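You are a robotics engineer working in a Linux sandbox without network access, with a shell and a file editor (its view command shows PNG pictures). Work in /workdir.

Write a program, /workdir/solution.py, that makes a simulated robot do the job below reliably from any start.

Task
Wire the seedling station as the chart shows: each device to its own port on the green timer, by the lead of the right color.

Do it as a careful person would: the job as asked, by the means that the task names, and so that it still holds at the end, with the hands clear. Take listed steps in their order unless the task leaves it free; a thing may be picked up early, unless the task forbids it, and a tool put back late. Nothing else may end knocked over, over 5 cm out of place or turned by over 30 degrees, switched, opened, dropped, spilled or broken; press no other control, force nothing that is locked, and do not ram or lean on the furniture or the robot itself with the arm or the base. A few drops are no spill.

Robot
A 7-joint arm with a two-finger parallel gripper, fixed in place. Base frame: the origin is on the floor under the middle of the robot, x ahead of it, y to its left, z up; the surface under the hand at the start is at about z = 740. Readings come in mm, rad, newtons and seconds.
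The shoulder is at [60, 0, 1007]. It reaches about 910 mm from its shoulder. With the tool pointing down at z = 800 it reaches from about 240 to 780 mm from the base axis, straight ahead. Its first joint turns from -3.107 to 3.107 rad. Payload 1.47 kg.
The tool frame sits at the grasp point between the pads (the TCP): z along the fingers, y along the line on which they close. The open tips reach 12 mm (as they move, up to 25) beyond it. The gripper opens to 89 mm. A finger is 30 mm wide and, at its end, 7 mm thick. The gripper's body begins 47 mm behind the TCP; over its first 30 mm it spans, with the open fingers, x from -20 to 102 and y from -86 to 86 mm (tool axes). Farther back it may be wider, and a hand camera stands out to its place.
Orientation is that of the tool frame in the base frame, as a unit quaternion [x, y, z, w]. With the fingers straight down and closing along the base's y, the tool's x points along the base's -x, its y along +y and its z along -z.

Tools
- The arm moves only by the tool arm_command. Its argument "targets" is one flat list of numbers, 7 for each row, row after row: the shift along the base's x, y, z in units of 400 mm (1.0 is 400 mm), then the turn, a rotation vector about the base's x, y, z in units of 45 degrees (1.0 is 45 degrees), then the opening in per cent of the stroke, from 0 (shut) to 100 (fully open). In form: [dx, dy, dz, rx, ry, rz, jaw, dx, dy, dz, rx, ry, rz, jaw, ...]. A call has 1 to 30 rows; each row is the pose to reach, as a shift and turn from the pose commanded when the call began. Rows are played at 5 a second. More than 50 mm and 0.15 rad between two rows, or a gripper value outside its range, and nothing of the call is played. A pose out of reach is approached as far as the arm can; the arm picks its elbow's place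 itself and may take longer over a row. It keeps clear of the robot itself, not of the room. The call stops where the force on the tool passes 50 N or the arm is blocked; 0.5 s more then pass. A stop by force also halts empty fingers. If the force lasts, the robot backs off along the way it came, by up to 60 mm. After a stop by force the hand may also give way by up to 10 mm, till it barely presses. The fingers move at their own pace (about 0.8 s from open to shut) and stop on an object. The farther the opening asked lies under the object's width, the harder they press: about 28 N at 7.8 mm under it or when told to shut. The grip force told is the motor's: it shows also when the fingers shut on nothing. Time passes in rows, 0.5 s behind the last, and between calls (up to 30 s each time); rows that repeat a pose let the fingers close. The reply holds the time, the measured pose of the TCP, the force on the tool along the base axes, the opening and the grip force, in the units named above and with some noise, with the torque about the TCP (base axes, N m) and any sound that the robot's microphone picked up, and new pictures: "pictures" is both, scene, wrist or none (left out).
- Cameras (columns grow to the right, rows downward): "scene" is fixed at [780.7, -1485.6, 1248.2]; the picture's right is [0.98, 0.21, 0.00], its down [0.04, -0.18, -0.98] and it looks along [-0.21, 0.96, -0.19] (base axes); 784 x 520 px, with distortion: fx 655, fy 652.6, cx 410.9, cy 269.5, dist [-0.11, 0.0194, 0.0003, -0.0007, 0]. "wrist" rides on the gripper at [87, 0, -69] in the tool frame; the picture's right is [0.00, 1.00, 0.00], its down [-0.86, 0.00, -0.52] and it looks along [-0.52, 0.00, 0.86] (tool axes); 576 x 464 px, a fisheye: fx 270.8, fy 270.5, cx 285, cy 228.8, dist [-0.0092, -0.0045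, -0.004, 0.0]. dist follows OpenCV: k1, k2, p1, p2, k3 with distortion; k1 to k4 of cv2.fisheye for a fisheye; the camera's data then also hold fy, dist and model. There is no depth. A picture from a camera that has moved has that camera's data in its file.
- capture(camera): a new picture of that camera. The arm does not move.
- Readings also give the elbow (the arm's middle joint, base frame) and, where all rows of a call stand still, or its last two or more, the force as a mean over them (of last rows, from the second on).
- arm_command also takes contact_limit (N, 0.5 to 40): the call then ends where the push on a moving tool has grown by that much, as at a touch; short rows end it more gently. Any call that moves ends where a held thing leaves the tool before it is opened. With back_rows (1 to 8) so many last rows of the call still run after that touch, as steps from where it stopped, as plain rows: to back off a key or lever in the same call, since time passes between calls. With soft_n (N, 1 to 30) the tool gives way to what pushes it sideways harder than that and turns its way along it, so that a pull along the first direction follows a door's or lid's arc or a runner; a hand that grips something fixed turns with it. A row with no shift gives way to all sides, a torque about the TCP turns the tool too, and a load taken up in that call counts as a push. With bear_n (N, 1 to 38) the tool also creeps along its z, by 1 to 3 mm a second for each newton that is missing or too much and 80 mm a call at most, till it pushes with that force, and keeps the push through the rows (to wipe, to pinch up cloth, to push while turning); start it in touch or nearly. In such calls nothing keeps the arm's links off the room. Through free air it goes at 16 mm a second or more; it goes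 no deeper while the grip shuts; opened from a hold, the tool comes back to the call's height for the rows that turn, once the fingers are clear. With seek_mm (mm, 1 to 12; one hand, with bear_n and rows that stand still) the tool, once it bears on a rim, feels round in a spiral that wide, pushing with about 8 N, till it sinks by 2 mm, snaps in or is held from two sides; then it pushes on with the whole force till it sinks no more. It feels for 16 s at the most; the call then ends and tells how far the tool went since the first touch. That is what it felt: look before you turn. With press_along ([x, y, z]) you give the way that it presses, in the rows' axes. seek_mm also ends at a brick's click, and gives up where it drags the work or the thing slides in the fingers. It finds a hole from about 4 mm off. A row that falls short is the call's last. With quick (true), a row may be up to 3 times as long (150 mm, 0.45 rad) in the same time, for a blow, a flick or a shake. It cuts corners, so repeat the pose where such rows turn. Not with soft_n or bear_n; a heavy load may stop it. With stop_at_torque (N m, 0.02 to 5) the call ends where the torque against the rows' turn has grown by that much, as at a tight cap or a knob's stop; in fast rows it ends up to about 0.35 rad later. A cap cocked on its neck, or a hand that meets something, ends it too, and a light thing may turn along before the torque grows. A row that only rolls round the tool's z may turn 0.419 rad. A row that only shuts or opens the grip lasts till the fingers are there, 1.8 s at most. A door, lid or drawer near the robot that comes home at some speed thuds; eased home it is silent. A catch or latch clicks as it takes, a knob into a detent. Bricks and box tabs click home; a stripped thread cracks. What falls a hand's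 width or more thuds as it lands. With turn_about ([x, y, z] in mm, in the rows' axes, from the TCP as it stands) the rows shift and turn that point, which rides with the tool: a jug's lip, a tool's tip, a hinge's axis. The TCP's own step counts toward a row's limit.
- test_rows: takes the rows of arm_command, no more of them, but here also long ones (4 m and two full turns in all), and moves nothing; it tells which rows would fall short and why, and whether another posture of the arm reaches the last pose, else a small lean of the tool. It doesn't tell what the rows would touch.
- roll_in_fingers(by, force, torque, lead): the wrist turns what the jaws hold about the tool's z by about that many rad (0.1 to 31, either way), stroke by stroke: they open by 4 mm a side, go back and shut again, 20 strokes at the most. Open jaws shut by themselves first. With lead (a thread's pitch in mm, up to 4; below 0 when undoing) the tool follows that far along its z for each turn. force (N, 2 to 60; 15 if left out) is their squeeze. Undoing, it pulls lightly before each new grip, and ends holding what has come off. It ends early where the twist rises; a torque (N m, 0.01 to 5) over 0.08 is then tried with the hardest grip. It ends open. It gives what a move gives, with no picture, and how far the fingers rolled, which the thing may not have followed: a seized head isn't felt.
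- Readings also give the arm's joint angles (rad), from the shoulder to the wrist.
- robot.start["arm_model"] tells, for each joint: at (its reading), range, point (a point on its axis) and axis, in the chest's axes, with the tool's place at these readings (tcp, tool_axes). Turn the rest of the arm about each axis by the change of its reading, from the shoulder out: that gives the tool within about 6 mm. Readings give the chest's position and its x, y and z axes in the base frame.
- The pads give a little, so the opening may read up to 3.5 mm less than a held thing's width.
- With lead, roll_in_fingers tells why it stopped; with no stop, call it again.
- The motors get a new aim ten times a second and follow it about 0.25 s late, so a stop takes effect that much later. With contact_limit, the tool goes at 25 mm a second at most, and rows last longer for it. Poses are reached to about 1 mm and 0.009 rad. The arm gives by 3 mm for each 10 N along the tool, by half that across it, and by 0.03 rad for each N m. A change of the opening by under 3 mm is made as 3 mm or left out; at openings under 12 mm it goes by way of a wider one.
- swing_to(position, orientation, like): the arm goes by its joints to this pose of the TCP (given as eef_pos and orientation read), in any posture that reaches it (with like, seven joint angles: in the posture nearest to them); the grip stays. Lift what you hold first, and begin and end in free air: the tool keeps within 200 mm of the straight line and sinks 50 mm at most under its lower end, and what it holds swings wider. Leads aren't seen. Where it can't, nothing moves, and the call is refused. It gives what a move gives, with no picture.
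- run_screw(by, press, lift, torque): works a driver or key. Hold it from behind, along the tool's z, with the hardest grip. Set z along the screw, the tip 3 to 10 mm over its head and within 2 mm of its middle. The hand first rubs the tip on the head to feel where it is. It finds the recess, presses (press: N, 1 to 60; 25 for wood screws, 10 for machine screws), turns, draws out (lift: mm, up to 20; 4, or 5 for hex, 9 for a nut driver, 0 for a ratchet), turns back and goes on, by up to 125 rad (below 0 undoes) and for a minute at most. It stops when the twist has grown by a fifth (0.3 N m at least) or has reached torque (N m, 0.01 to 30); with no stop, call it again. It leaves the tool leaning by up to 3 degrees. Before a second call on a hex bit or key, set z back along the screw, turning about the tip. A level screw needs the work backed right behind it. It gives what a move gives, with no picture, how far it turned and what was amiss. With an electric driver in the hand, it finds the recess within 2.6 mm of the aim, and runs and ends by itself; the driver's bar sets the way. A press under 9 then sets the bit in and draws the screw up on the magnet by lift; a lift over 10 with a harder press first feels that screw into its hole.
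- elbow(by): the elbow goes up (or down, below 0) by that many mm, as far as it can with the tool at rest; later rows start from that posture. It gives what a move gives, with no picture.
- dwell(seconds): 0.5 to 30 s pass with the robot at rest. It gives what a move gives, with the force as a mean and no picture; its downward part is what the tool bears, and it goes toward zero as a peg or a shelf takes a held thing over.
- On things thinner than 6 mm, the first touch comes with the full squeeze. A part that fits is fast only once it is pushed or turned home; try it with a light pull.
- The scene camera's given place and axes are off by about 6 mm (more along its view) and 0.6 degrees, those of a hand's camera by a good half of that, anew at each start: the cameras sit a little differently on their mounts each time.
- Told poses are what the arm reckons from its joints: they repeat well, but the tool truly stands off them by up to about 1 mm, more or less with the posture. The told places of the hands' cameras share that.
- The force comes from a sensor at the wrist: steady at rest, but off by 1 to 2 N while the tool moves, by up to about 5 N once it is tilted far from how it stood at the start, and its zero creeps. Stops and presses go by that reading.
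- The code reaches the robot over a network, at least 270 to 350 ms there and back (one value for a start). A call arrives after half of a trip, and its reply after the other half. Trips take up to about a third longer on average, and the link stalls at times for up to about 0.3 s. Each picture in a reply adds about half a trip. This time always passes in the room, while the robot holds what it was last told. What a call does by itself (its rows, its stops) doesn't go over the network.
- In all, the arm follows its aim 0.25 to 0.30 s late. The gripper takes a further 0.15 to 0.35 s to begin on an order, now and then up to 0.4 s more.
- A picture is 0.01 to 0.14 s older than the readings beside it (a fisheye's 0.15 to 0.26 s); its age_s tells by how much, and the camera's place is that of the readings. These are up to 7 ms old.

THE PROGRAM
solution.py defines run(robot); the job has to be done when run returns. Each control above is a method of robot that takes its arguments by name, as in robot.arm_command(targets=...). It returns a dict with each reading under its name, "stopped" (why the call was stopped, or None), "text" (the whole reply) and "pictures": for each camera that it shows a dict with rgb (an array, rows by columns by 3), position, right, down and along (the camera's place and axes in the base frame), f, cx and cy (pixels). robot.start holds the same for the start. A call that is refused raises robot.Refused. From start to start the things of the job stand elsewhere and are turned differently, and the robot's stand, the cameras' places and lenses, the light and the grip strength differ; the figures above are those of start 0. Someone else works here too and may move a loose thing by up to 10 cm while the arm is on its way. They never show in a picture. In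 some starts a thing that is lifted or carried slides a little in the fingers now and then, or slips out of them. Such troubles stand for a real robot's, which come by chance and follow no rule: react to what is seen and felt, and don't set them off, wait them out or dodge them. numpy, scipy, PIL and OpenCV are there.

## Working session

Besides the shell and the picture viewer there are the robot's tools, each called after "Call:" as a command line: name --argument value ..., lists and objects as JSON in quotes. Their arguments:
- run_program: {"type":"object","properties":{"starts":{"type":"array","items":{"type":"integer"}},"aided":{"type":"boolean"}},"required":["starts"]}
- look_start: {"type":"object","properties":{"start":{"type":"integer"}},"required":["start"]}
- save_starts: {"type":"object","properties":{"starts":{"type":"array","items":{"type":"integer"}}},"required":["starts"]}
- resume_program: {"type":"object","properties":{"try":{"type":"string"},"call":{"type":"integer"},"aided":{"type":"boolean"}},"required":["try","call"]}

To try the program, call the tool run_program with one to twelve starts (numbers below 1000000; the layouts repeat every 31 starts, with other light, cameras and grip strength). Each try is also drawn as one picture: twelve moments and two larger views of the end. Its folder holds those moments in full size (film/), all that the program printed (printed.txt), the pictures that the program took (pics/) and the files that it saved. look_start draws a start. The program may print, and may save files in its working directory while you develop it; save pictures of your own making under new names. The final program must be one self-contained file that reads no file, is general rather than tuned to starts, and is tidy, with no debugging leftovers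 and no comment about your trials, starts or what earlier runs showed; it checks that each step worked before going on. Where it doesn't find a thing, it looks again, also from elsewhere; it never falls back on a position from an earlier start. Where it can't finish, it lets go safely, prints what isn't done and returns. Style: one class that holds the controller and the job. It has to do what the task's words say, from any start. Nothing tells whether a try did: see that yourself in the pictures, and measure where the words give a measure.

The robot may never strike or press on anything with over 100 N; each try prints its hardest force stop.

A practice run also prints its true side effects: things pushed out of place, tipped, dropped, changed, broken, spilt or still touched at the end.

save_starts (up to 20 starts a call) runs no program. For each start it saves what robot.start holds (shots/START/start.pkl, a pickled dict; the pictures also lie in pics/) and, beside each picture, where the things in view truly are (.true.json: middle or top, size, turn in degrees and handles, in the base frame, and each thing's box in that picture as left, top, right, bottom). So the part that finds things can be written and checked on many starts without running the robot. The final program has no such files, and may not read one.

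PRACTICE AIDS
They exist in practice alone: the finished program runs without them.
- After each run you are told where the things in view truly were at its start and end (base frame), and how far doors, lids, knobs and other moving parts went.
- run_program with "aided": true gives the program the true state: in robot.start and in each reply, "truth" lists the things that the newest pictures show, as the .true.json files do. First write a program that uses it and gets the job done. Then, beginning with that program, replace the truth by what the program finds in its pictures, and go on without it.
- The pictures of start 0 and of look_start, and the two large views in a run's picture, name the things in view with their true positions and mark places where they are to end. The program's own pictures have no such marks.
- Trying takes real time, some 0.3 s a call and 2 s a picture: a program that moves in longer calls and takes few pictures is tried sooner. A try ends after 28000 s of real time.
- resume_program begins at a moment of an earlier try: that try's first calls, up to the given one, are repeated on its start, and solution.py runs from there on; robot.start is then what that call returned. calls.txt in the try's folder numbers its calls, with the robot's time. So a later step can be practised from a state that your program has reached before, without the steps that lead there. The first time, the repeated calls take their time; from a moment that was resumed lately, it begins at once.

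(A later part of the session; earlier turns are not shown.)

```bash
            if picture and first + 30 >= len(path):
                options["pictures"] = "wrist"
            if not self.play(path[first:first + 30], **options):
                return False
        return True

    def play(self, path, pressing=False, **options):
        """Sends one call. The next one starts from the measured pose, unless a push is kept up."""
        goals = [self.to_base(pose) for pose in path]
        rows = [np.r_[(place - self.aim_place) / 400,
                      (turn * self.aim_turn.inv()).as_rotvec() / (np.pi / 4),
                      np.clip(100 * self.jaw / self.STROKE, 0, 100)] for place, turn in goals]
        self.reply = self.robot.arm_command(targets=np.ravel(rows).tolist(), **options)
        arrived = not self.reply["stopped"] and "out of reach" not in self.reply["text"]
        self.follow_arm()
        if arrived and pressing:
            self.aim_place, self.aim_turn = goals[-1]
        return arrived

    def routes(self, start, goal, heights, by_lane):
        """Ways from pose to pose that go up, over or along the lane, and down; the shorter first."""
        for height in heights:
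            up, over = (self.pulled_in(self.backed(p, max(0.0, height - p[2]))) for p in (start, goal))
            if not by_lane:
                yield [up, over, goal]
            for wide in (0, 40, 80):
                out, back = (self.pulled_in(self.shifted(p, dv=np.sign(p[1]) * wide * (p[0] > -30)))
                             for p in (up, over))
                leave, enter = (np.r_[min(p[0], self.LANE), p[1], height, p[3:5], 0] for p in (out, back))
                lane = [self.pulled_in(pose) for pose in np.linspace(leave, enter, 5)]
                yield [up, out, *lane, back, over, goal]

    def route(self, goal, heights, by_lane=False):
        """The first way to a pose on which the hand is free, else the one with the most room."""
        start, best = self.aim(), (-np.inf, None)
        jaw = max(self.jaw, self.reply["opening"])
        enough = max(2.0, min(15.0, self.clearance(start, jaw), self.clearance(goal, jaw)) - 3)
        for way in self.routes(start, goal, heights, by_lane):
            room = self.room_along([start, *way], jaw)
            if room >= enough:
                return way
            best = max(best, (room, way), key=lambda option: option[0])
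        return best[1]

    def travel(self, goal, jaw=None, **options):
        """Takes the empty hand to a pose. It narrows before it goes, and opens when it is there."""
        jaw = self.jaw if jaw is None else jaw
        self.jaw = min(self.jaw, jaw)
        goal = self.wound(np.array(goal, float))
        change = goal - self.aim()
        near = np.hypot(*change[:2]) < 70 and abs(change[3]) < 60
        way = self.route(goal, (50, 110, 170, 230)[not near:])
        if jaw > self.jaw:
            return self.move(*way) and self.move(jaw=jaw, **options)
        return self.move(*way, **options)

    def raise_elbow(self):
        """Undoes the elbow's sideways drift, which else takes the first joint to its stop."""
        if abs(self.reply["joint angles"][2]) > 0.7:
            self.reply = self.robot.elbow(by=200)
            self.follow_arm()
        if abs(self.reply["joint angles"][2]) > 1.3:
            pose = self.aim()
            offset = np.clip(pose[3] - self.bearing(pose), 30, 330)
            pose = self.pulled_in([self.LANE, pose[1], 280, 0, 0, 0])
            pose[3] = self.bearing(pose) + offset
            self.move(*self.route(pose, (110, 170)))
            like = [np.radians(self.direction(self.aim_place - self.SHOULDER)), 0, 0, 2, 0, 1,
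                    np.radians(180 - offset)]
            with suppress(self.robot.Refused):
                self.reply = self.robot.swing_to(position=self.reply["eef_pos"], like=list(map(float, like)),
                                                 orientation=self.reply["orientation"])
                self.follow_arm()

E
python - <<'E'
p='/workdir/parts/00_head.py'; s=open(p).read()
s=s.replace("from functools","from contextlib import suppress\nfrom functools"); open(p,'w').write(s)
p='/workdir/parts/30_station.py'; s=open(p).read()
s=s.replace("340, bearing + 15, 0]","340, bearing + 15, 0, 0]").replace("170, -side * 10, 5]","170, -side * 10, 5, 0]").replace("side * yaw, self.TILT]","side * yaw, self.TILT, 0]")
s=s.replace("np.degrees(np.arctan2(*seed[::-1]))","self.direction(seed)")
open(p,'w').write(s)
p='/workdir/parts/40_leads.py'; s=open(p).read()
s=s.replace("turn = self.tool_turn(*pose[3:]).as_matrix()","turn = self.tool_turn(pose).as_matrix()")
s=s.replace('''self.hand_solids(self.reply["opening"])[4:]''','''self.hand_solids(self.reply["opening"])[1]''')
s=s.replace('''        pixels, way = self.project(view, points), view.eye - points
        return ((pixels > 2).all(-1) & (pixels < np.array(view.rgb.shape[1::-1]) - 3).all(-1)
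                & (np.linalg.norm(way, axis=-1) < np.minimum(480, 2.2 * way[..., 2]))
''','''        pixels, way = self.project(view, points), points - view.eye
        distance = np.linalg.norm(way, axis=-1)
        return ((pixels > 2).all(-1) & (pixels < np.array(view.rgb.shape[1::-1]) - 3).all(-1)
                & (way @ view.axes[2] > 0.48 * distance) & (distance < np.minimum(480, -2.2 * way[..., 2]))
''')
a=s.index("    def find_plugs")
s=s[:a]+'''    def find_plugs(self, table, colour):
        """The loose plugs of a colour, the best match first."""
        fill = cv2.GaussianBlur(table.colours[colour].astype(np.float32), (0, 0), 6)
        cells = np.argwhere((fill > 0.5) & (fill == ndimage.maximum_filter(fill, 17)))
        cells = sorted(cells, key=lambda cell: -fill[tuple(cell)])[:6]
        plugs = [self.fit_plug(table, colour, cell) for cell in cells]
        return self.distinct(plug for plug in plugs if plug.match > 0.58 and plug.tail > 0.35)

    @staticmethod
    def distinct(plugs):
        kept = []
        for plug in sorted(plugs, key=lambda plug: -plug.match):
            if all(np.hypot(*(plug.place - other.place)[:2]) > 17 for other in kept):
                kept.append(plug)
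        return kept

    def find_cord(self, table, colour):
        """Straight bits of a lead's cord, as (u, v, yaw)."""
        points = table.points[table.colours[colour] > 0.6]
        bits = []
        for seed in points[np.unique(points // 14, axis=0, return_index=True)[1]]:
            near = points[np.linalg.norm(points - seed, axis=1) < 16]
            if len(near) > 50:
                spread, axes = np.linalg.eigh(np.cov(near.T))
                if spread[0] < 9 and spread[1] > 55:
                    bits.append(np.r_[near.mean(0), self.direction(axes[:, 1])])
        return np.reshape(bits, (-1, 3))

    def survey(self, pose, colours, jaw):
        """Maps the table from a pose, and brings what is known of the leads up to date."""
        table = self.map_table(self.look(pose, jaw=jaw))
        for colour, mask in table.colours.items():
            cells, counts = np.unique(table.points[mask > 0.6] // 7, axis=0, return_counts=True)
            old = self.cords[colour]
            self.cords[colour] = np.vstack([old[self.on_map(table.seen, old) < 0.5], 7 * cells[counts > 8] + 3.5])
        for colour in colours:
            found, kept = self.find_plugs(table, colour), []
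            for plug in self.plugs[colour]:
                around = plug.place[:2] + 18 * self.grid([-1, 0, 1], [-1, 0, 1], [0]).reshape(-1, 3)[:, :2]
                if self.on_map(table.seen, around).min() < 0.5:
                    kept.append(SimpleNamespace(**{**vars(plug), "fresh": False}))
            self.plugs[colour] = self.distinct(found + kept)[:self.loose_ends(colour)]
            if self.plugs[colour]:
                self.last_seen[colour] = self.plugs[colour][0].place[:2]
        return table

    def loose_ends(self, colour):
        return 2 - list(self.seated.values()).count(colour)

    def tails(self, colour):
        """Where a lead's cord leaves its seated plugs."""
        return [np.array([-42.0, self.SOCKETS[name]]) for name in self.seated if self.seated[name] == colour]

    def along_cord(self, colour, starts, ends):
        """The lengths of cord from some points of a lead to others; gaps count threefold."""
        nodes = np.vstack([starts, ends, self.cords[colour]])
        steps = cdist(nodes, nodes) + 1e-6
        lengths = dijkstra(np.where(steps < 16, steps, 3 * steps - 32), indices=range(len(starts)))
        return lengths[:, len(starts):len(starts) + len(ends)]

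    def hidden_plug(self, colour):
        """A guess at a plug that doesn't show: just beyond the far end of its cord."""
        points = self.cords[colour]
        points = points[(cdist(points, points) < 25).sum(1) > 3]
        if len(points) < 10:
            return None
        starts = [plug.place[:2] for plug in self.plugs[colour]] + self.tails(colour)
        lengths = self.along_cord(colour, starts or [points[points[:, 0].argmin()]], points)
        end = points[lengths.min(0).argmax()]
        yaw = self.direction(end - points[np.linalg.norm(points - end, axis=1) < 45].mean(0))
        return SimpleNamespace(place=np.r_[end + 25 * self.heading(yaw), yaw], match=0.0, sure=0.0, fresh=False)

'''
s=s.replace('''                               tail=self.tail(table, colour, best))''','''                               tail=self.tail(table, colour, best), fresh=True)''')
open(p,'w').write(s)
E
cat > parts/50_grips.py <<'E'
    # ------------------------------------------------------------------ choosing a grip

    def tip_height(self, pose, jaw):
        """The grip point's height when, turned as in a pose, the finger tips touch the table."""
        slope = abs(self.tool_turn(pose).as_matrix()[2])
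        return slope @ [15, jaw / 2 + 7, self.TIP_DEPTH - self.GRIP_DEPTH]

    def grip_pose(self, point, turn, jaw, lift):
        """The pose of a grip with the tips that far off the table, and the hand's room on the way to it."""
        pose = np.r_[point, 0, turn]
        pose[2] = self.tip_height(pose, jaw) + lift
        way = (pose, self.backed(pose, self.HOVER / 2), self.backed(pose, self.HOVER))
        room = np.inf if all(map(self.in_reach, way[::2])) else 0.0
        for step in way:
            room = room and min(room, self.clearance(step, jaw))
        return pose, room

    def direct_pose(self, place, jaw):
        """The best way to hold a plug (u, v, yaw) for plugging it in, as (cost, pose), or None."""
        point = place[:2] - self.SETBACK * self.heading(place[2])
        for tilt in (self.TILT, 15.0, 20.0):
            pose, room = self.grip_pose(point, (place[2], tilt, 0), jaw, 1.2)
            if room > 5:
                return (tilt - self.TILT) / 10 + 10 / room, pose
        return None

    def clutter(self, table, point, yaw, jaw, place, is_plug):
        """How much lies where the fingers land and shut (sq. mm), but for the plug or cord that is meant."""
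        along = self.heading(yaw)
        local = self.grid(np.arange(-16, 17), np.arange(-jaw / 2 - 8, jaw / 2 + 8.5), [0])[:, :, 0, :2]
        points = point + local @ [along, [-along[1], along[0]]]
        if is_plug:
            other = self.outline(table.eye, place, points) > 4
        else:
            other = abs((points - point) @ self.heading(place[2] + 90)) > 8
        return (self.on_map(table.taken, points[other]) > 0.6).sum()

    def effort(self, pose):
        """The cost of going to a grip, and of the failures there."""
        change = self.backed(self.wound(pose), self.HOVER) - self.aim()
        way = np.hypot(*change[:2]) + 0.5 * abs(change[3:]).sum()
        failures = sum(np.hypot(*(pose[:2] - place)) < 25 for place in self.failures)
        return min(way / 20, 1.2 + way / 600) + 2.5 * failures

    def direct_grips(self, table, plug):
        """Grips from which a plug can go straight into a socket."""
        for jaw in (32.0, 25.0):
            found = plug.match > 0.68 and self.direct_pose(plug.place, jaw)
            if found and self.clutter(table, found[1][:2], plug.place[2], jaw, plug.place, True) < 12:
                cost = found[0] + (32 - jaw) / 14 + 3 * (1 - plug.match) + self.effort(found[1])
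                yield SimpleNamespace(kind="direct", plug=plug, pose=found[1], jaw=jaw, cost=cost, leash=0.0)
                return

    def leaning_grips(self, table, plug):
        """Grips on a plug near the station that serve only to move it."""
        for skew, back in product((0, -30, 30), (0, 180)):
            yaw, jaw = plug.place[2] + skew + back, 28.0 + abs(skew) / 2
            if plug.match < 0.62 or self.clutter(table, plug.place[:2], yaw, jaw, plug.place, True) >= 12:
                continue
            for tilt, roll in product((0, -15, 15), (0, -12, 12) if skew else (0, -12, 12, -22, 22)):
                pose, room = self.grip_pose(plug.place[:2], (yaw, tilt, roll), jaw, 0.8)
                if room > 4:
                    cost = 4.5 + abs(skew) / 30 + abs(tilt) / 30 + abs(roll) / 12 + 12 / room + self.effort(pose)
                    yield SimpleNamespace(kind="plug", plug=plug, pose=pose, jaw=jaw, cost=cost, leash=0.0)

    def cord_grips(self, table, colour, plugs, thorough):
        """Grips on a cord, by which one of its plugs can be drawn into the open."""
        bits = self.find_cord(table, colour)
        if not len(bits) or not plugs:
            return
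        leashes = self.along_cord(colour, [plug.place[:2] for plug in plugs], bits[:, :2])
        for bit, index, leash in zip(bits, leashes.argmin(0), leashes.min(0)):
            aloft = any(np.hypot(*(bit[:2] - tail)) < 70 for tail in self.tails(colour))
            if leash < 50 or aloft:
                continue
            for skew, lean in product((0, -35, 35), (0, 10, 20)):
                jaw = 22.0 + abs(skew) / 2.5
                clutter = self.clutter(table, bit[:2], bit[2] + skew, jaw, bit, False)
                options = []
                for back, tilt in product((0, 180), {lean, -lean}) if clutter < 12 or thorough else ():
                    pose, room = self.grip_pose(bit[:2], (bit[2] + skew + back, tilt, 0), jaw, 0.0)
                    if room > 6:
                        cost = (4 + abs(leash - 70) / 60 + abs(skew) / 30 + lean / 10 + 12 / room
                                + min(clutter / 30, 4) + self.effort(pose))
                        options.append(SimpleNamespace(kind="cord", plug=plugs[index], pose=pose, jaw=jaw,
                                                       cost=cost, leash=leash))
                yield from options
                if options:
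                    break

    @staticmethod
    def cornered(plug):
        """Whether a plug lies close by the station or behind it."""
        return plug.place[0] > -45 and abs(plug.place[1]) < 325

    def would_hook(self, colour, colours):
        """Whether a lead touches one that lies nearer to the station, and could draw that against it."""
        own = self.cords[colour]
        others = [self.cords[other] for other in colours if other != colour and len(self.cords[other]) > 15]
        return len(own) and any(np.median(abs(other[:, 1])) < np.median(abs(own[:, 1]))
                                and (cdist(own, other) < 15).sum() > 1 for other in others)

    def choose_grip(self, table, colours, thorough):
        """The best grip on one of these leads, or None."""
        best = None
        for colour in colours:
            plugs = list(self.plugs[colour])
            guess = len(plugs) < self.loose_ends(colour) and self.hidden_plug(colour)
            if guess and (thorough or (self.cornered(guess) and guess.place[0] > 30)):
                plugs.append(guess)
            grips = [grip for plug in plugs for grip in self.direct_grips(table, plug)]
            needy = [plug for plug in plugs if not any(grip.plug is plug for grip in grips)]
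            if not grips or any(map(self.cornered, needy)):
                grips += [grip for plug in needy for grip in self.leaning_grips(table, plug)]
                grips += self.cord_grips(table, colour, plugs, thorough)
            hooking = self.would_hook(colour, colours)
            for grip in grips:
                # The other plug is better drawn out of a corner now, while its cord lies in the open.
                left_behind = any(plug is not grip.plug and self.cornered(plug) for plug in plugs)
                grip.cost += 7 * (left_behind and not self.cornered(grip.plug)) + 14 * hooking
                grip.colour = colour
                if best is None or grip.cost < best.cost:
                    best = grip
        return best

    def drag_goal(self, colour, plug, leash):
        """Where to take what is held, so that a plug (u, v, yaw) on that much cord comes to lie in the open."""
        start = self.aim()
        goals = self.grid(np.arange(-175, 130, 25), np.arange(-550, 551, 25), [0]).reshape(-1, 3)[:, :2]
        lengths = np.linalg.norm(goals - start[:2], axis=1)
        keep = (lengths > 30) & (lengths < 330)
        for tail in self.tails(colour):
            keep &= np.linalg.norm(goals - tail, axis=1) < max(np.hypot(*(start[:2] - tail)) + 40, 240 - leash)
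        goals, lengths = goals[keep], lengths[keep]

        # The plug trails behind the hand, at the length of the cord between them.
        places, rubs = np.tile(plug[:2], (len(goals), 1)), np.zeros(len(goals))
        leash = min(leash, 1.2 * np.hypot(*(plug[:2] - start[:2])))
        for share in np.linspace(0, 1, 21):
            trail = places - (start[:2] + share * (goals - start[:2])) + 1e-6
            places = places - trail * np.maximum(0, 1 - leash / np.linalg.norm(trail, axis=1))[:, None]
            rubs += np.maximum(0, 20 - self.distance_to(self.SOLIDS, np.c_[places, np.full(len(places), 5)]))
        yaws = self.direction(places - goals) if leash else np.full(len(goals), plug[2])
        others = np.vstack([(1e4, 0), *(self.cords[other] for other in self.CHART if other != colour)])
        own = np.vstack([(1e4, 0), self.cords[colour]])
        costs = (lengths / 200 + rubs / 60 + np.maximum(0, 45 - cdist(places, others).min(1)) / 10
                 + np.maximum(0, 35 - cdist(places, own).min(1)) / 25
                 + np.maximum(0, 55 - np.linalg.norm(places - plug[:2], axis=1)) / 10
                 + np.maximum(0, self.BENCH[0] + 55 - places[:, 0]) / 8
                 + np.maximum(0, abs(places[:, 1]) - 520) / 8)

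        best = (np.inf, None)
        lifted = self.backed(start, max(0.0, self.DRAG_HEIGHT - start[2]))
        errors = np.array([(0, 0, 0), (25, 0, 20), (25, 0, -20), (0, 25, 0), (0, -25, 0)])
        for i in np.argsort(costs):
            if costs[i] >= best[0]:
                break
            goal = np.r_[goals[i], lifted[2], start[3:5], 0]
            goal[3] = np.clip(goal[3], self.bearing(goal), self.bearing(goal) + 360)
            misses = sum(not self.direct_pose(place, 32.0) for place in np.r_[places[i], yaws[i]] + errors)
            cost = costs[i] + 1.2 * misses
            way = [lifted, np.r_[(lifted[:2] + goal[:2]) / 2, lifted[2:]], goal, self.shifted(goal, dh=8 - goal[2])]
            if cost < best[0] and self.room_along(way, 32.0) > min(6, self.clearance(lifted, 32.0) - 1):
                best = (cost, way[:3])
        return best[1]

E
cat > parts/60_handling.py <<'E'
    # ------------------------------------------------------------------ handling

    def holds(self, kind):
        low, high = {"direct": (14.0, 17.5), "plug": (9.0, 26.0), "cord": (0.6, 10.0)}[kind]
        return low < self.reply["opening"] < high

    def lookouts(self, colour):
        """Poses from which the table is searched, the nearest to a lead's last place first."""
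        hint = self.last_seen.get(colour, [0, 5 * self.SOCKETS[self.CHART[colour][0]]])
        spots = [(0, 420, 190), (0, -420, 190), (-60, 180, 170), (-60, -180, 170), (110, 450, 210), (110, -450, 210)]
        spots.sort(key=lambda spot: np.hypot(*np.subtract(spot[:2], hint)) + 3 * max(spot[0], 0))
        for u, v, h in spots:
            bearing, now = self.bearing((u, v)), self.aim()
            side = 1 if now[3] - self.bearing(now) < 180 else -1
            yield self.pulled_in([u, v, h, bearing + side * (20 if side * v < 0 or abs(v) < 300 else 8), 0, 0])

    def find_grip(self, colours):
        """Looks for the leads, then again from just above the best grip on one; None if there is none."""
        self.plugs = {colour: [] for colour in self.CHART}
        for thorough in (False, True):
            for lookout in self.lookouts(colours[0]):
                self.raise_elbow()
                grip = self.choose_grip(self.survey(lookout, colours, self.STROKE), colours, thorough)
                for _ in range(6):
                    if not grip:
                        break
                    table = self.survey(self.backed(grip.pose, self.HOVER), colours, grip.jaw)
                    grip = self.choose_grip(table, colours, thorough)
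                    if grip and self.is_ready(grip):
                        return grip
        return None

    def is_ready(self, grip):
        """Whether the hand stands right above a grip that it has just seen well."""
        change = self.backed(self.wound(grip.pose, slack=14), self.HOVER) - self.aim()
        seen = grip.kind == "cord" or (grip.plug.fresh and (grip.plug.sure > 0.08 or grip.kind == "plug"))
        return seen and np.hypot(*change[:2]) < 20 and abs(change[3:]).sum() < 25

    def take(self, grip):
        """Lowers the fingers round a plug or a cord and shuts them; tells whether they hold it."""
        pose = self.wound(grip.pose, slack=14)
        if not self.move(self.backed(pose, self.HOVER - 10), self.backed(pose, 26), jaw=grip.jaw, rest=1):
            return False
        low = self.shifted(pose, dh=-3) if grip.kind == "cord" else pose
        if not self.move(self.backed(pose, 6), low, step=4, contact_limit=3.5):
            if self.measured()[2] > pose[2] + 2.5:
                return False
            self.move(self.shifted(self.aim(), dh=0.8))
        self.move(jaw=0, rest=3)
        return self.holds(grip.kind)

    def let_go(self, jaw=30.0):
        """Opens the fingers and draws them clear."""
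        if self.jaw < jaw:
            self.move(jaw=jaw, rest=2)
        self.move(self.pulled_in(self.backed(self.aim(), self.HOVER)))

    def set_down(self):
        """Lowers what the fingers hold onto the table, right below, and lets go."""
        pose = self.aim()
        pose[2] = self.tip_height(pose, 30.0) + 1.5
        if self.reply["opening"] > 0.6 and self.room_along([self.aim(), pose], 30.0) > 2:
            self.move(pose, step=8, contact_limit=3.5)
        self.let_go()

    def draw_out(self, colour, plug, leash):
        """Moves a lead by what is held of it, so that its plug (u, v, yaw) can be taken."""
        way = self.drag_goal(colour, plug, leash)
        moved = bool(way) and self.move(*way, step=15, contact_limit=8)
        self.last_seen[colour] = self.aim()[:2]
        self.set_down()
        return moved

    def push_home(self, home):
        """Pushes the held plug straight in till it clicks; tells whether it did."""
        zero = self.force()
        self.move(self.shifted(home, du=-14), self.shifted(home, du=-3), step=3, contact_limit=3.5)
        clicked = "snap" in self.reply["text"]
        self.move(rest=2)
        for _ in range(20):
            force, now = self.force() - zero, self.measured()
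            if clicked or -force[0] > 38 or now[0] > home[0] + 5:
                break
            step = np.r_[2.5, 0.35 * force[1], 0.6 + 0.35 * force[2], 0.8 * (home - now)[3:]]
            arrived = self.move(self.aim() + step, rest=2, pressing=True)
            clicked = "snap" in self.reply["text"]
            if not arrived:
                break
        self.move(np.r_[self.measured()[:3], home[3:]], step=8, rest=2)
        return clicked

    def plug_in(self, colour):
        """Carries the held plug to the nearer of its free sockets and plugs it in."""
        held = self.measured()
        free = [name for name in self.CHART[colour] if name not in self.seated]
        name = min(free, key=lambda name: abs(self.SOCKETS[name] - held[1]))
        height = self.SOCKET_HEIGHT + held[2] - self.PLUG_WIDTH / 2
        home = self.wound(np.array([-15 - self.SETBACK, self.SOCKETS[name], height, 0, held[4], 0]))
        front = self.shifted(home, du=-26)
        heights = (70, 110, 170)[self.snags[colour] % 3:]
        if self.move(*self.route(front, heights, by_lane=True), step=25, contact_limit=10):
            self.move(front, rest=3, picture=True)
            self.view()
            if self.holds("direct") and self.push_home(home):
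                self.seated[name] = colour
                self.let_go(28.0)
                return True
            self.move(self.shifted(self.aim(), du=-35), step=5, contact_limit=30)
        elif self.holds("plug"):
            self.snags[colour] += 1
        self.last_seen[colour] = self.aim()[:2]
        if self.holds("plug"):
            self.draw_out(colour, self.aim()[[0, 1, 3]], 0.0)
        else:
            self.let_go()
        return False

E
cat > parts/70_job.py <<'E'
    # ------------------------------------------------------------------ the job

    def open_leads(self):
        """The leads to work on: one that is half plugged in, else all that are not begun."""
        begun, rest = ([colour for colour in self.CHART if self.loose_ends(colour) == n] for n in (1, 2))
        return begun or sorted(rest, key=lambda colour: -self.SOCKETS[self.CHART[colour][0]] * self.aim()[1])

    def work(self):
        if not self.find_station():
            print("Not done: the station was not found.")
            return
        for _ in range(30):
            colours = self.open_leads()
            grip = colours and self.find_grip(colours)
            if not grip:
                break
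            if not self.take(grip):
                self.failures.append(grip.pose[:2])
                self.let_go(grip.jaw)
            elif grip.kind == "direct":
                self.plug_in(grip.colour)
            elif not self.draw_out(grip.colour, grip.plug.place, grip.leash):
                self.failures.append(grip.pose[:2])
            self.cords[grip.colour] = np.zeros((0, 2))
        for v in (160, 0, -160):
            self.look(self.pulled_in([-40, v, 140, self.bearing([-40, v]) + 22, 0, 0]), jaw=self.STROKE)
        print(self.seated)
E
python - <<'E'
p='/workdir/dev.py'; s=open(p).read()
s=s.replace("'direct' if g.direct else 'handle'","g.kind").replace("None if g is None else np.round(g,1).tolist()","a[1].round().tolist(),round(a[2]),None if g is None else np.round(g[-1],1).tolist()")
s=s.replace("q3/7={o['joint angles'][2]},{o['joint angles'][6]}","q137={o['joint angles'][0]:.1f},{o['joint angles'][2]:.1f},{o['joint angles'][6]:.1f}")
s=s.replace("m=job.to_pose(np.array(o['eef_pos']),Rotation.from_quat(o['orientation']))","m=job.to_pose(np.array(o['eef_pos']),Rotation.from_quat(o['orientation'])); m[3]=job.wrap(m[3])")
open(p,'w').write(s)
E
sed -i 's#q3.7=\[^ \]\*#q137=[^ ]*#' br.sh
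sh build.sh; cat > tg.py <<'E'
import glob,numpy as np,time,sys
from sv import loadview
def plan(f,cols,thorough=False):
    j,v,d=loadview(f); j.look=lambda *a,**k:v
    t=time.time(); T=j.survey(None,cols,0); g=j.choose_grip(T,cols,thorough); s=''
    if g and g.kind!='direct':
        p=j.wound(g.pose); j.aim_place,j.aim_turn=j.to_base(p); j.aim_yaw=p[3]+j.station[2]; s=j.drag_goal(g.colour,g.plug.place,g.leash); s=None if s is None else s[-1].round()
    print(f[5:],g and (g.colour,g.kind,g.pose.round().tolist(),g.jaw,round(float(g.cost),1),g.plug.place.round().tolist(),round(g.leash)),s,round(time.time()-t,1))
if __name__=='__main__':
  for D in sorted(glob.glob('runs/00[78]*')):
    for f in sorted(glob.glob(D+'/view*'))[-4::2]:
        plan(f,['red','blue','yellow','white'])
        plan(f,['red']) if loadview(f)[1].eye[1]<0 else None
  plan('runs/009_start0/view_067.pkl',['red']); plan('runs/009_start4/view_048.pkl',['red'])
E
python tg.py
```

```text
w=16.0 w=16.0 w=2.8 w=16.0 w=16.0 w=16.0 w=2.8 w=16.0 w=2.8 w=16.0 w=16.0 w=16.0 w=16.0 w=2.8 w=16.0 w=2.8 w=2.8 w=16.0 w=16.0 w=16.0 w=16.0 w=16.0 007_start0/view_007.pkl ('blue', 'direct', [63.0, -461.0, 8.0, 28.0, 10.0, 0.0], 32.0, 2.0, [68.0, -458.0, 28.0], 0)  0.7
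007_start0/view_007.pkl ('red', 'cord', [-56.0, -317.0, 5.0, 357.0, 0.0, 0.0], 22.0, 7.4, [101.0, -313.0, 5.0], 157) [-125. -525.   30.   -3.    0.    0.] 0.5
007_start0/view_010.pkl ('yellow', 'cord', [-14.0, 340.0, 5.0, 342.0, 0.0, 0.0], 22.0, 6.8, [94.0, 288.0, 331.0], 120) [-175.  325.   30.  342.    0.    0.] 0.6
007_start17/view_007.pkl ('red', 'cord', [-56.0, -308.0, 5.0, 6.0, 0.0, 0.0], 22.0, 8.0, [133.0, -283.0, -3.0], 193) [-100. -525.   30.    6.    0.    0.] 0.7
007_start17/view_007.pkl ('red', 'cord', [-56.0, -308.0, 5.0, 6.0, 0.0, 0.0], 22.0, 8.0, [133.0, -283.0, -3.0], 193) [-100. -525.   30.    6.    0.    0.] 0.6
007_start17/view_010.pkl ('white', 'direct', [28.0, 477.0, 8.0, 24.0, 10.0, 0.0], 32.0, 1.9, [33.0, 479.0, 24.0], 0)  0.6
007_start19/view_007.pkl ('red', 'cord', [-70.0, -362.0, 5.0, 339.0, 0.0, 0.0], 22.0, 7.8, [107.0, -254.0, 38.0], 233) [-175. -475.   30.  -21.    0.    0.] 0.8
007_start19/view_007.pkl ('red', 'cord', [-70.0, -362.0, 5.0, 339.0, 0.0, 0.0], 22.0, 7.8, [107.0, -254.0, 38.0], 233) [-175. -475.   30.  -21.    0.    0.] 0.6
007_start19/view_010.pkl ('yellow', 'direct', [-35.0, 299.0, 8.0, 322.0, 10.0, 0.0], 32.0, 2.4, [-31.0, 295.0, 322.0], 0)  0.5
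007_start2/view_007.pkl ('yellow', 'plug', [112.0, 287.0, 9.0, 8.0, -15.0, 0.0], 28.0, 7.2, [112.0, 287.0, 8.0], 0) [125. 450.  29. 368. -15.   0.] 0.6
007_start2/view_010.pkl ('red', 'cord', [4.0, -366.0, 5.0, 35.0, 0.0, 0.0], 22.0, 7.6, [123.0, -276.0, 339.0], 164) [  25. -500.   30.   35.    0.    0.] 0.7
007_start2/view_010.pkl ('red', 'cord', [4.0, -366.0, 5.0, 35.0, 0.0, 0.0], 22.0, 7.6, [123.0, -276.0, 339.0], 164) [  25. -500.   30.   35.    0.    0.] 0.6
008_start1/view_007.pkl ('blue', 'direct', [61.0, -448.0, 8.0, 4.0, 10.0, 0.0], 32.0, 2.0, [67.0, -448.0, 4.0], 0)  0.8
008_start1/view_007.pkl ('red', 'cord', [-56.0, -301.0, 5.0, 357.0, 0.0, 0.0], 22.0, 8.8, [177.0, -306.0, 346.0], 235) [-150. -550.   30.   -3.    0.    0.] 0.7
008_start1/view_010.pkl ('white', 'direct', [118.0, 309.0, 8.0, 325.0, 10.0, 0.0], 32.0, 3.9, [123.0, 306.0, 325.0], 0)  0.6
008_start10/view_007.pkl ('red', 'cord', [-28.0, -364.0, 5.0, 29.0, 0.0, 0.0], 22.0, 8.8, [176.0, -291.0, 20.0], 246) [-175. -475.   30.   29.    0.    0.] 1.1
008_start10/view_007.pkl ('red', 'cord', [-28.0, -364.0, 5.0, 29.0, 0.0, 0.0], 22.0, 8.8, [176.0, -291.0, 20.0], 246) [-175. -475.   30.   29.    0.    0.] 0.9
008_start10/view_010.pkl ('white', 'direct', [93.0, 409.0, 9.0, 15.0, 15.0, 0.0], 32.0, 2.5, [99.0, 410.0, 15.0], 0)  0.7
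008_start14/view_007.pkl ('blue', 'direct', [21.0, -443.0, 9.0, 6.0, 15.0, 0.0], 32.0, 2.4, [27.0, -442.0, 6.0], 0)  0.7
008_start14/view_007.pkl ('red', 'cord', [-56.0, -296.0, 5.0, 355.0, 0.0, 0.0], 22.0, 7.6, [105.0, -317.0, 335.0], 165) [-175. -475.   30.   -5.    0.    0.] 0.5
008_start14/view_010.pkl ('yellow', 'direct', [99.0, 319.0, 8.0, -2.0, 10.0, 0.0], 32.0, 2.9, [105.0, 319.0, -2.0], 0)  0.5
008_start16/view_007.pkl ('blue', 'cord', [85.0, -389.0, 5.0, 329.0, 0.0, 0.0], 22.0, 20.6, [171.0, -456.0, 321.0], 109) [ -25. -450.   30.  -31.    0.    0.] 0.7
008_start16/view_007.pkl None  0.4
008_start16/view_010.pkl ('white', 'cord', [1.0, 443.0, 5.0, 354.0, 0.0, 0.0], 22.0, 6.1, [140.0, 414.0, 348.0], 143) [-75. 325.  30. 354.   0.   0.] 0.7
008_start20/view_007.pkl ('yellow', 'direct', [128.0, 309.0, 8.0, 334.0, 10.0, 0.0], 32.0, 2.9, [134.0, 306.0, 334.0], 0)  0.5
008_start20/view_010.pkl ('red', 'cord', [-29.0, -357.0, 5.0, 24.0, 0.0, 0.0], 22.0, 7.8, [142.0, -296.0, 14.0], 183) [ -25. -500.   30.   24.    0.    0.] 0.7
008_start20/view_010.pkl ('red', 'cord', [-29.0, -357.0, 5.0, 24.0, 0.0, 0.0], 22.0, 7.8, [142.0, -296.0, 14.0], 183) [ -25. -500.   30.   24.    0.    0.] 0.6
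008_start21/view_007.pkl ('red', 'cord', [-56.0, -297.0, 5.0, 359.0, 0.0, 0.0], 22.0, 8.0, [129.0, -316.0, -4.0], 187) [-150. -525.   30.   -1.    0.    0.] 0.8
008_start21/view_007.pkl ('red', 'cord', [-56.0, -297.0, 5.0, 359.0, 0.0, 0.0], 22.0, 8.0, [129.0, -316.0, -4.0], 187) [-150. -525.   30.   -1.    0.    0.] 0.6
008_start21/view_010.pkl ('yellow', 'cord', [-14.0, 368.0, 5.0, 6.0, 0.0, 0.0], 22.0, 6.0, [47.0, 378.0, 9.0], 62) [-150.  225.   30.  366.    0.    0.] 0.7
008_start22/view_007.pkl ('red', 'cord', [13.0, -365.0, 5.0, 40.0, 0.0, 0.0], 22.0, 7.7, [124.0, -270.0, -12.0], 162) [  25. -500.   30.   40.    0.    0.] 0.7
008_start22/view_007.pkl ('red', 'cord', [13.0, -365.0, 5.0, 40.0, 0.0, 0.0], 22.0, 7.7, [124.0, -270.0, -12.0], 162) [  25. -500.   30.   40.    0.    0.] 0.6
008_start22/view_010.pkl ('yellow', 'cord', [85.0, 281.0, 5.0, -171.0, 0.0, 0.0], 22.0, 7.0, [142.0, 302.0, 24.0], 62) [ 50. 425.  30. 189.   0.   0.] 1.0
008_start25/view_007.pkl ('blue', 'direct', [-23.0, -465.0, 8.0, 7.0, 10.0, 0.0], 32.0, 1.9, [-17.0, -464.0, 7.0], 0)  0.9
008_start25/view_007.pkl ('red', 'cord', [-29.0, -355.0, 5.0, 35.0, 0.0, 0.0], 22.0, 7.7, [125.0, -295.0, -4.0], 174) [ -75. -475.   30.   35.    0.    0.] 0.7
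008_start25/view_010.pkl ('yellow', 'direct', [-37.0, 289.0, 8.0, 0.0, 10.0, 0.0], 32.0, 2.7, [-31.0, 289.0, 0.0], 0)  0.9
008_start26/view_007.pkl ('red', 'cord', [41.0, -406.0, 5.0, 4.0, 0.0, 0.0], 22.0, 6.9, [186.0, -372.0, 29.0], 152) [-150. -375.   30.    4.    0.    0.] 0.8
008_start26/view_007.pkl ('red', 'cord', [41.0, -406.0, 5.0, 4.0, 0.0, 0.0], 22.0, 6.9, [186.0, -372.0, 29.0], 152) [-150. -375.   30.    4.    0.    0.] 0.6
008_start26/view_010.pkl ('white', 'direct', [-8.0, 452.0, 8.0, 350.0, 10.0, 0.0], 32.0, 1.8, [-2.0, 451.0, 350.0], 0)  0.8
008_start29/view_007.pkl ('blue', 'cord', [83.0, -422.0, 5.0, 4.0, 0.0, 0.0], 22.0, 6.2, [172.0, -413.0, 8.0], 89) [   0. -375.   30.    4.    0.    0.] 1.0
008_start29/view_007.pkl ('red', 'cord', [-41.0, -346.0, 5.0, 103.0, 0.0, 0.0], 22.0, 9.4, [216.0, -256.0, 3.0], 286) [-150. -550.   30.  103.    0.    0.] 1.0
008_start29/view_010.pkl ('white', 'direct', [-23.0, 469.0, 8.0, 12.0, 10.0, 0.0], 32.0, 1.9, [-17.0, 470.0, 12.0], 0)  0.6
008_start4/view_007.pkl ('red', 'cord', [-56.0, -314.0, 5.0, 11.0, 0.0, 0.0], 22.0, 7.8, [125.0, -288.0, 11.0], 184) [-150. -425.   30.   11.    0.    0.] 0.8
008_start4/view_007.pkl ('red', 'cord', [-56.0, -314.0, 5.0, 11.0, 0.0, 0.0], 22.0, 7.8, [125.0, -288.0, 11.0], 184) [-150. -425.   30.   11.    0.    0.] 0.6
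008_start4/view_010.pkl ('yellow', 'cord', [98.0, 293.0, 5.0, -176.0, 0.0, 0.0], 22.0, 7.1, [154.0, 302.0, 9.0], 57) [ 50. 350.  30. 184.   0.   0.] 1.2
008_start5/view_007.pkl ('red', 'cord', [-56.0, -306.0, 5.0, 8.0, 0.0, 0.0], 22.0, 8.0, [133.0, -270.0, 13.0], 195) [-150. -500.   30.    8.    0.    0.] 0.9
008_start5/view_007.pkl ('red', 'cord', [-56.0, -306.0, 5.0, 8.0, 0.0, 0.0], 22.0, 8.0, [133.0, -270.0, 13.0], 195) [-150. -500.   30.    8.    0.    0.] 0.8
008_start5/view_010.pkl ('yellow', 'cord', [16.0, 344.0, 5.0, 340.0, 0.0, 0.0], 22.0, 6.4, [97.0, 321.0, 349.0], 86) [-50. 450.  30. 340.   0.   0.] 1.0
009_start0/view_067.pkl None  0.6
009_start4/view_048.pkl None  0.8
```

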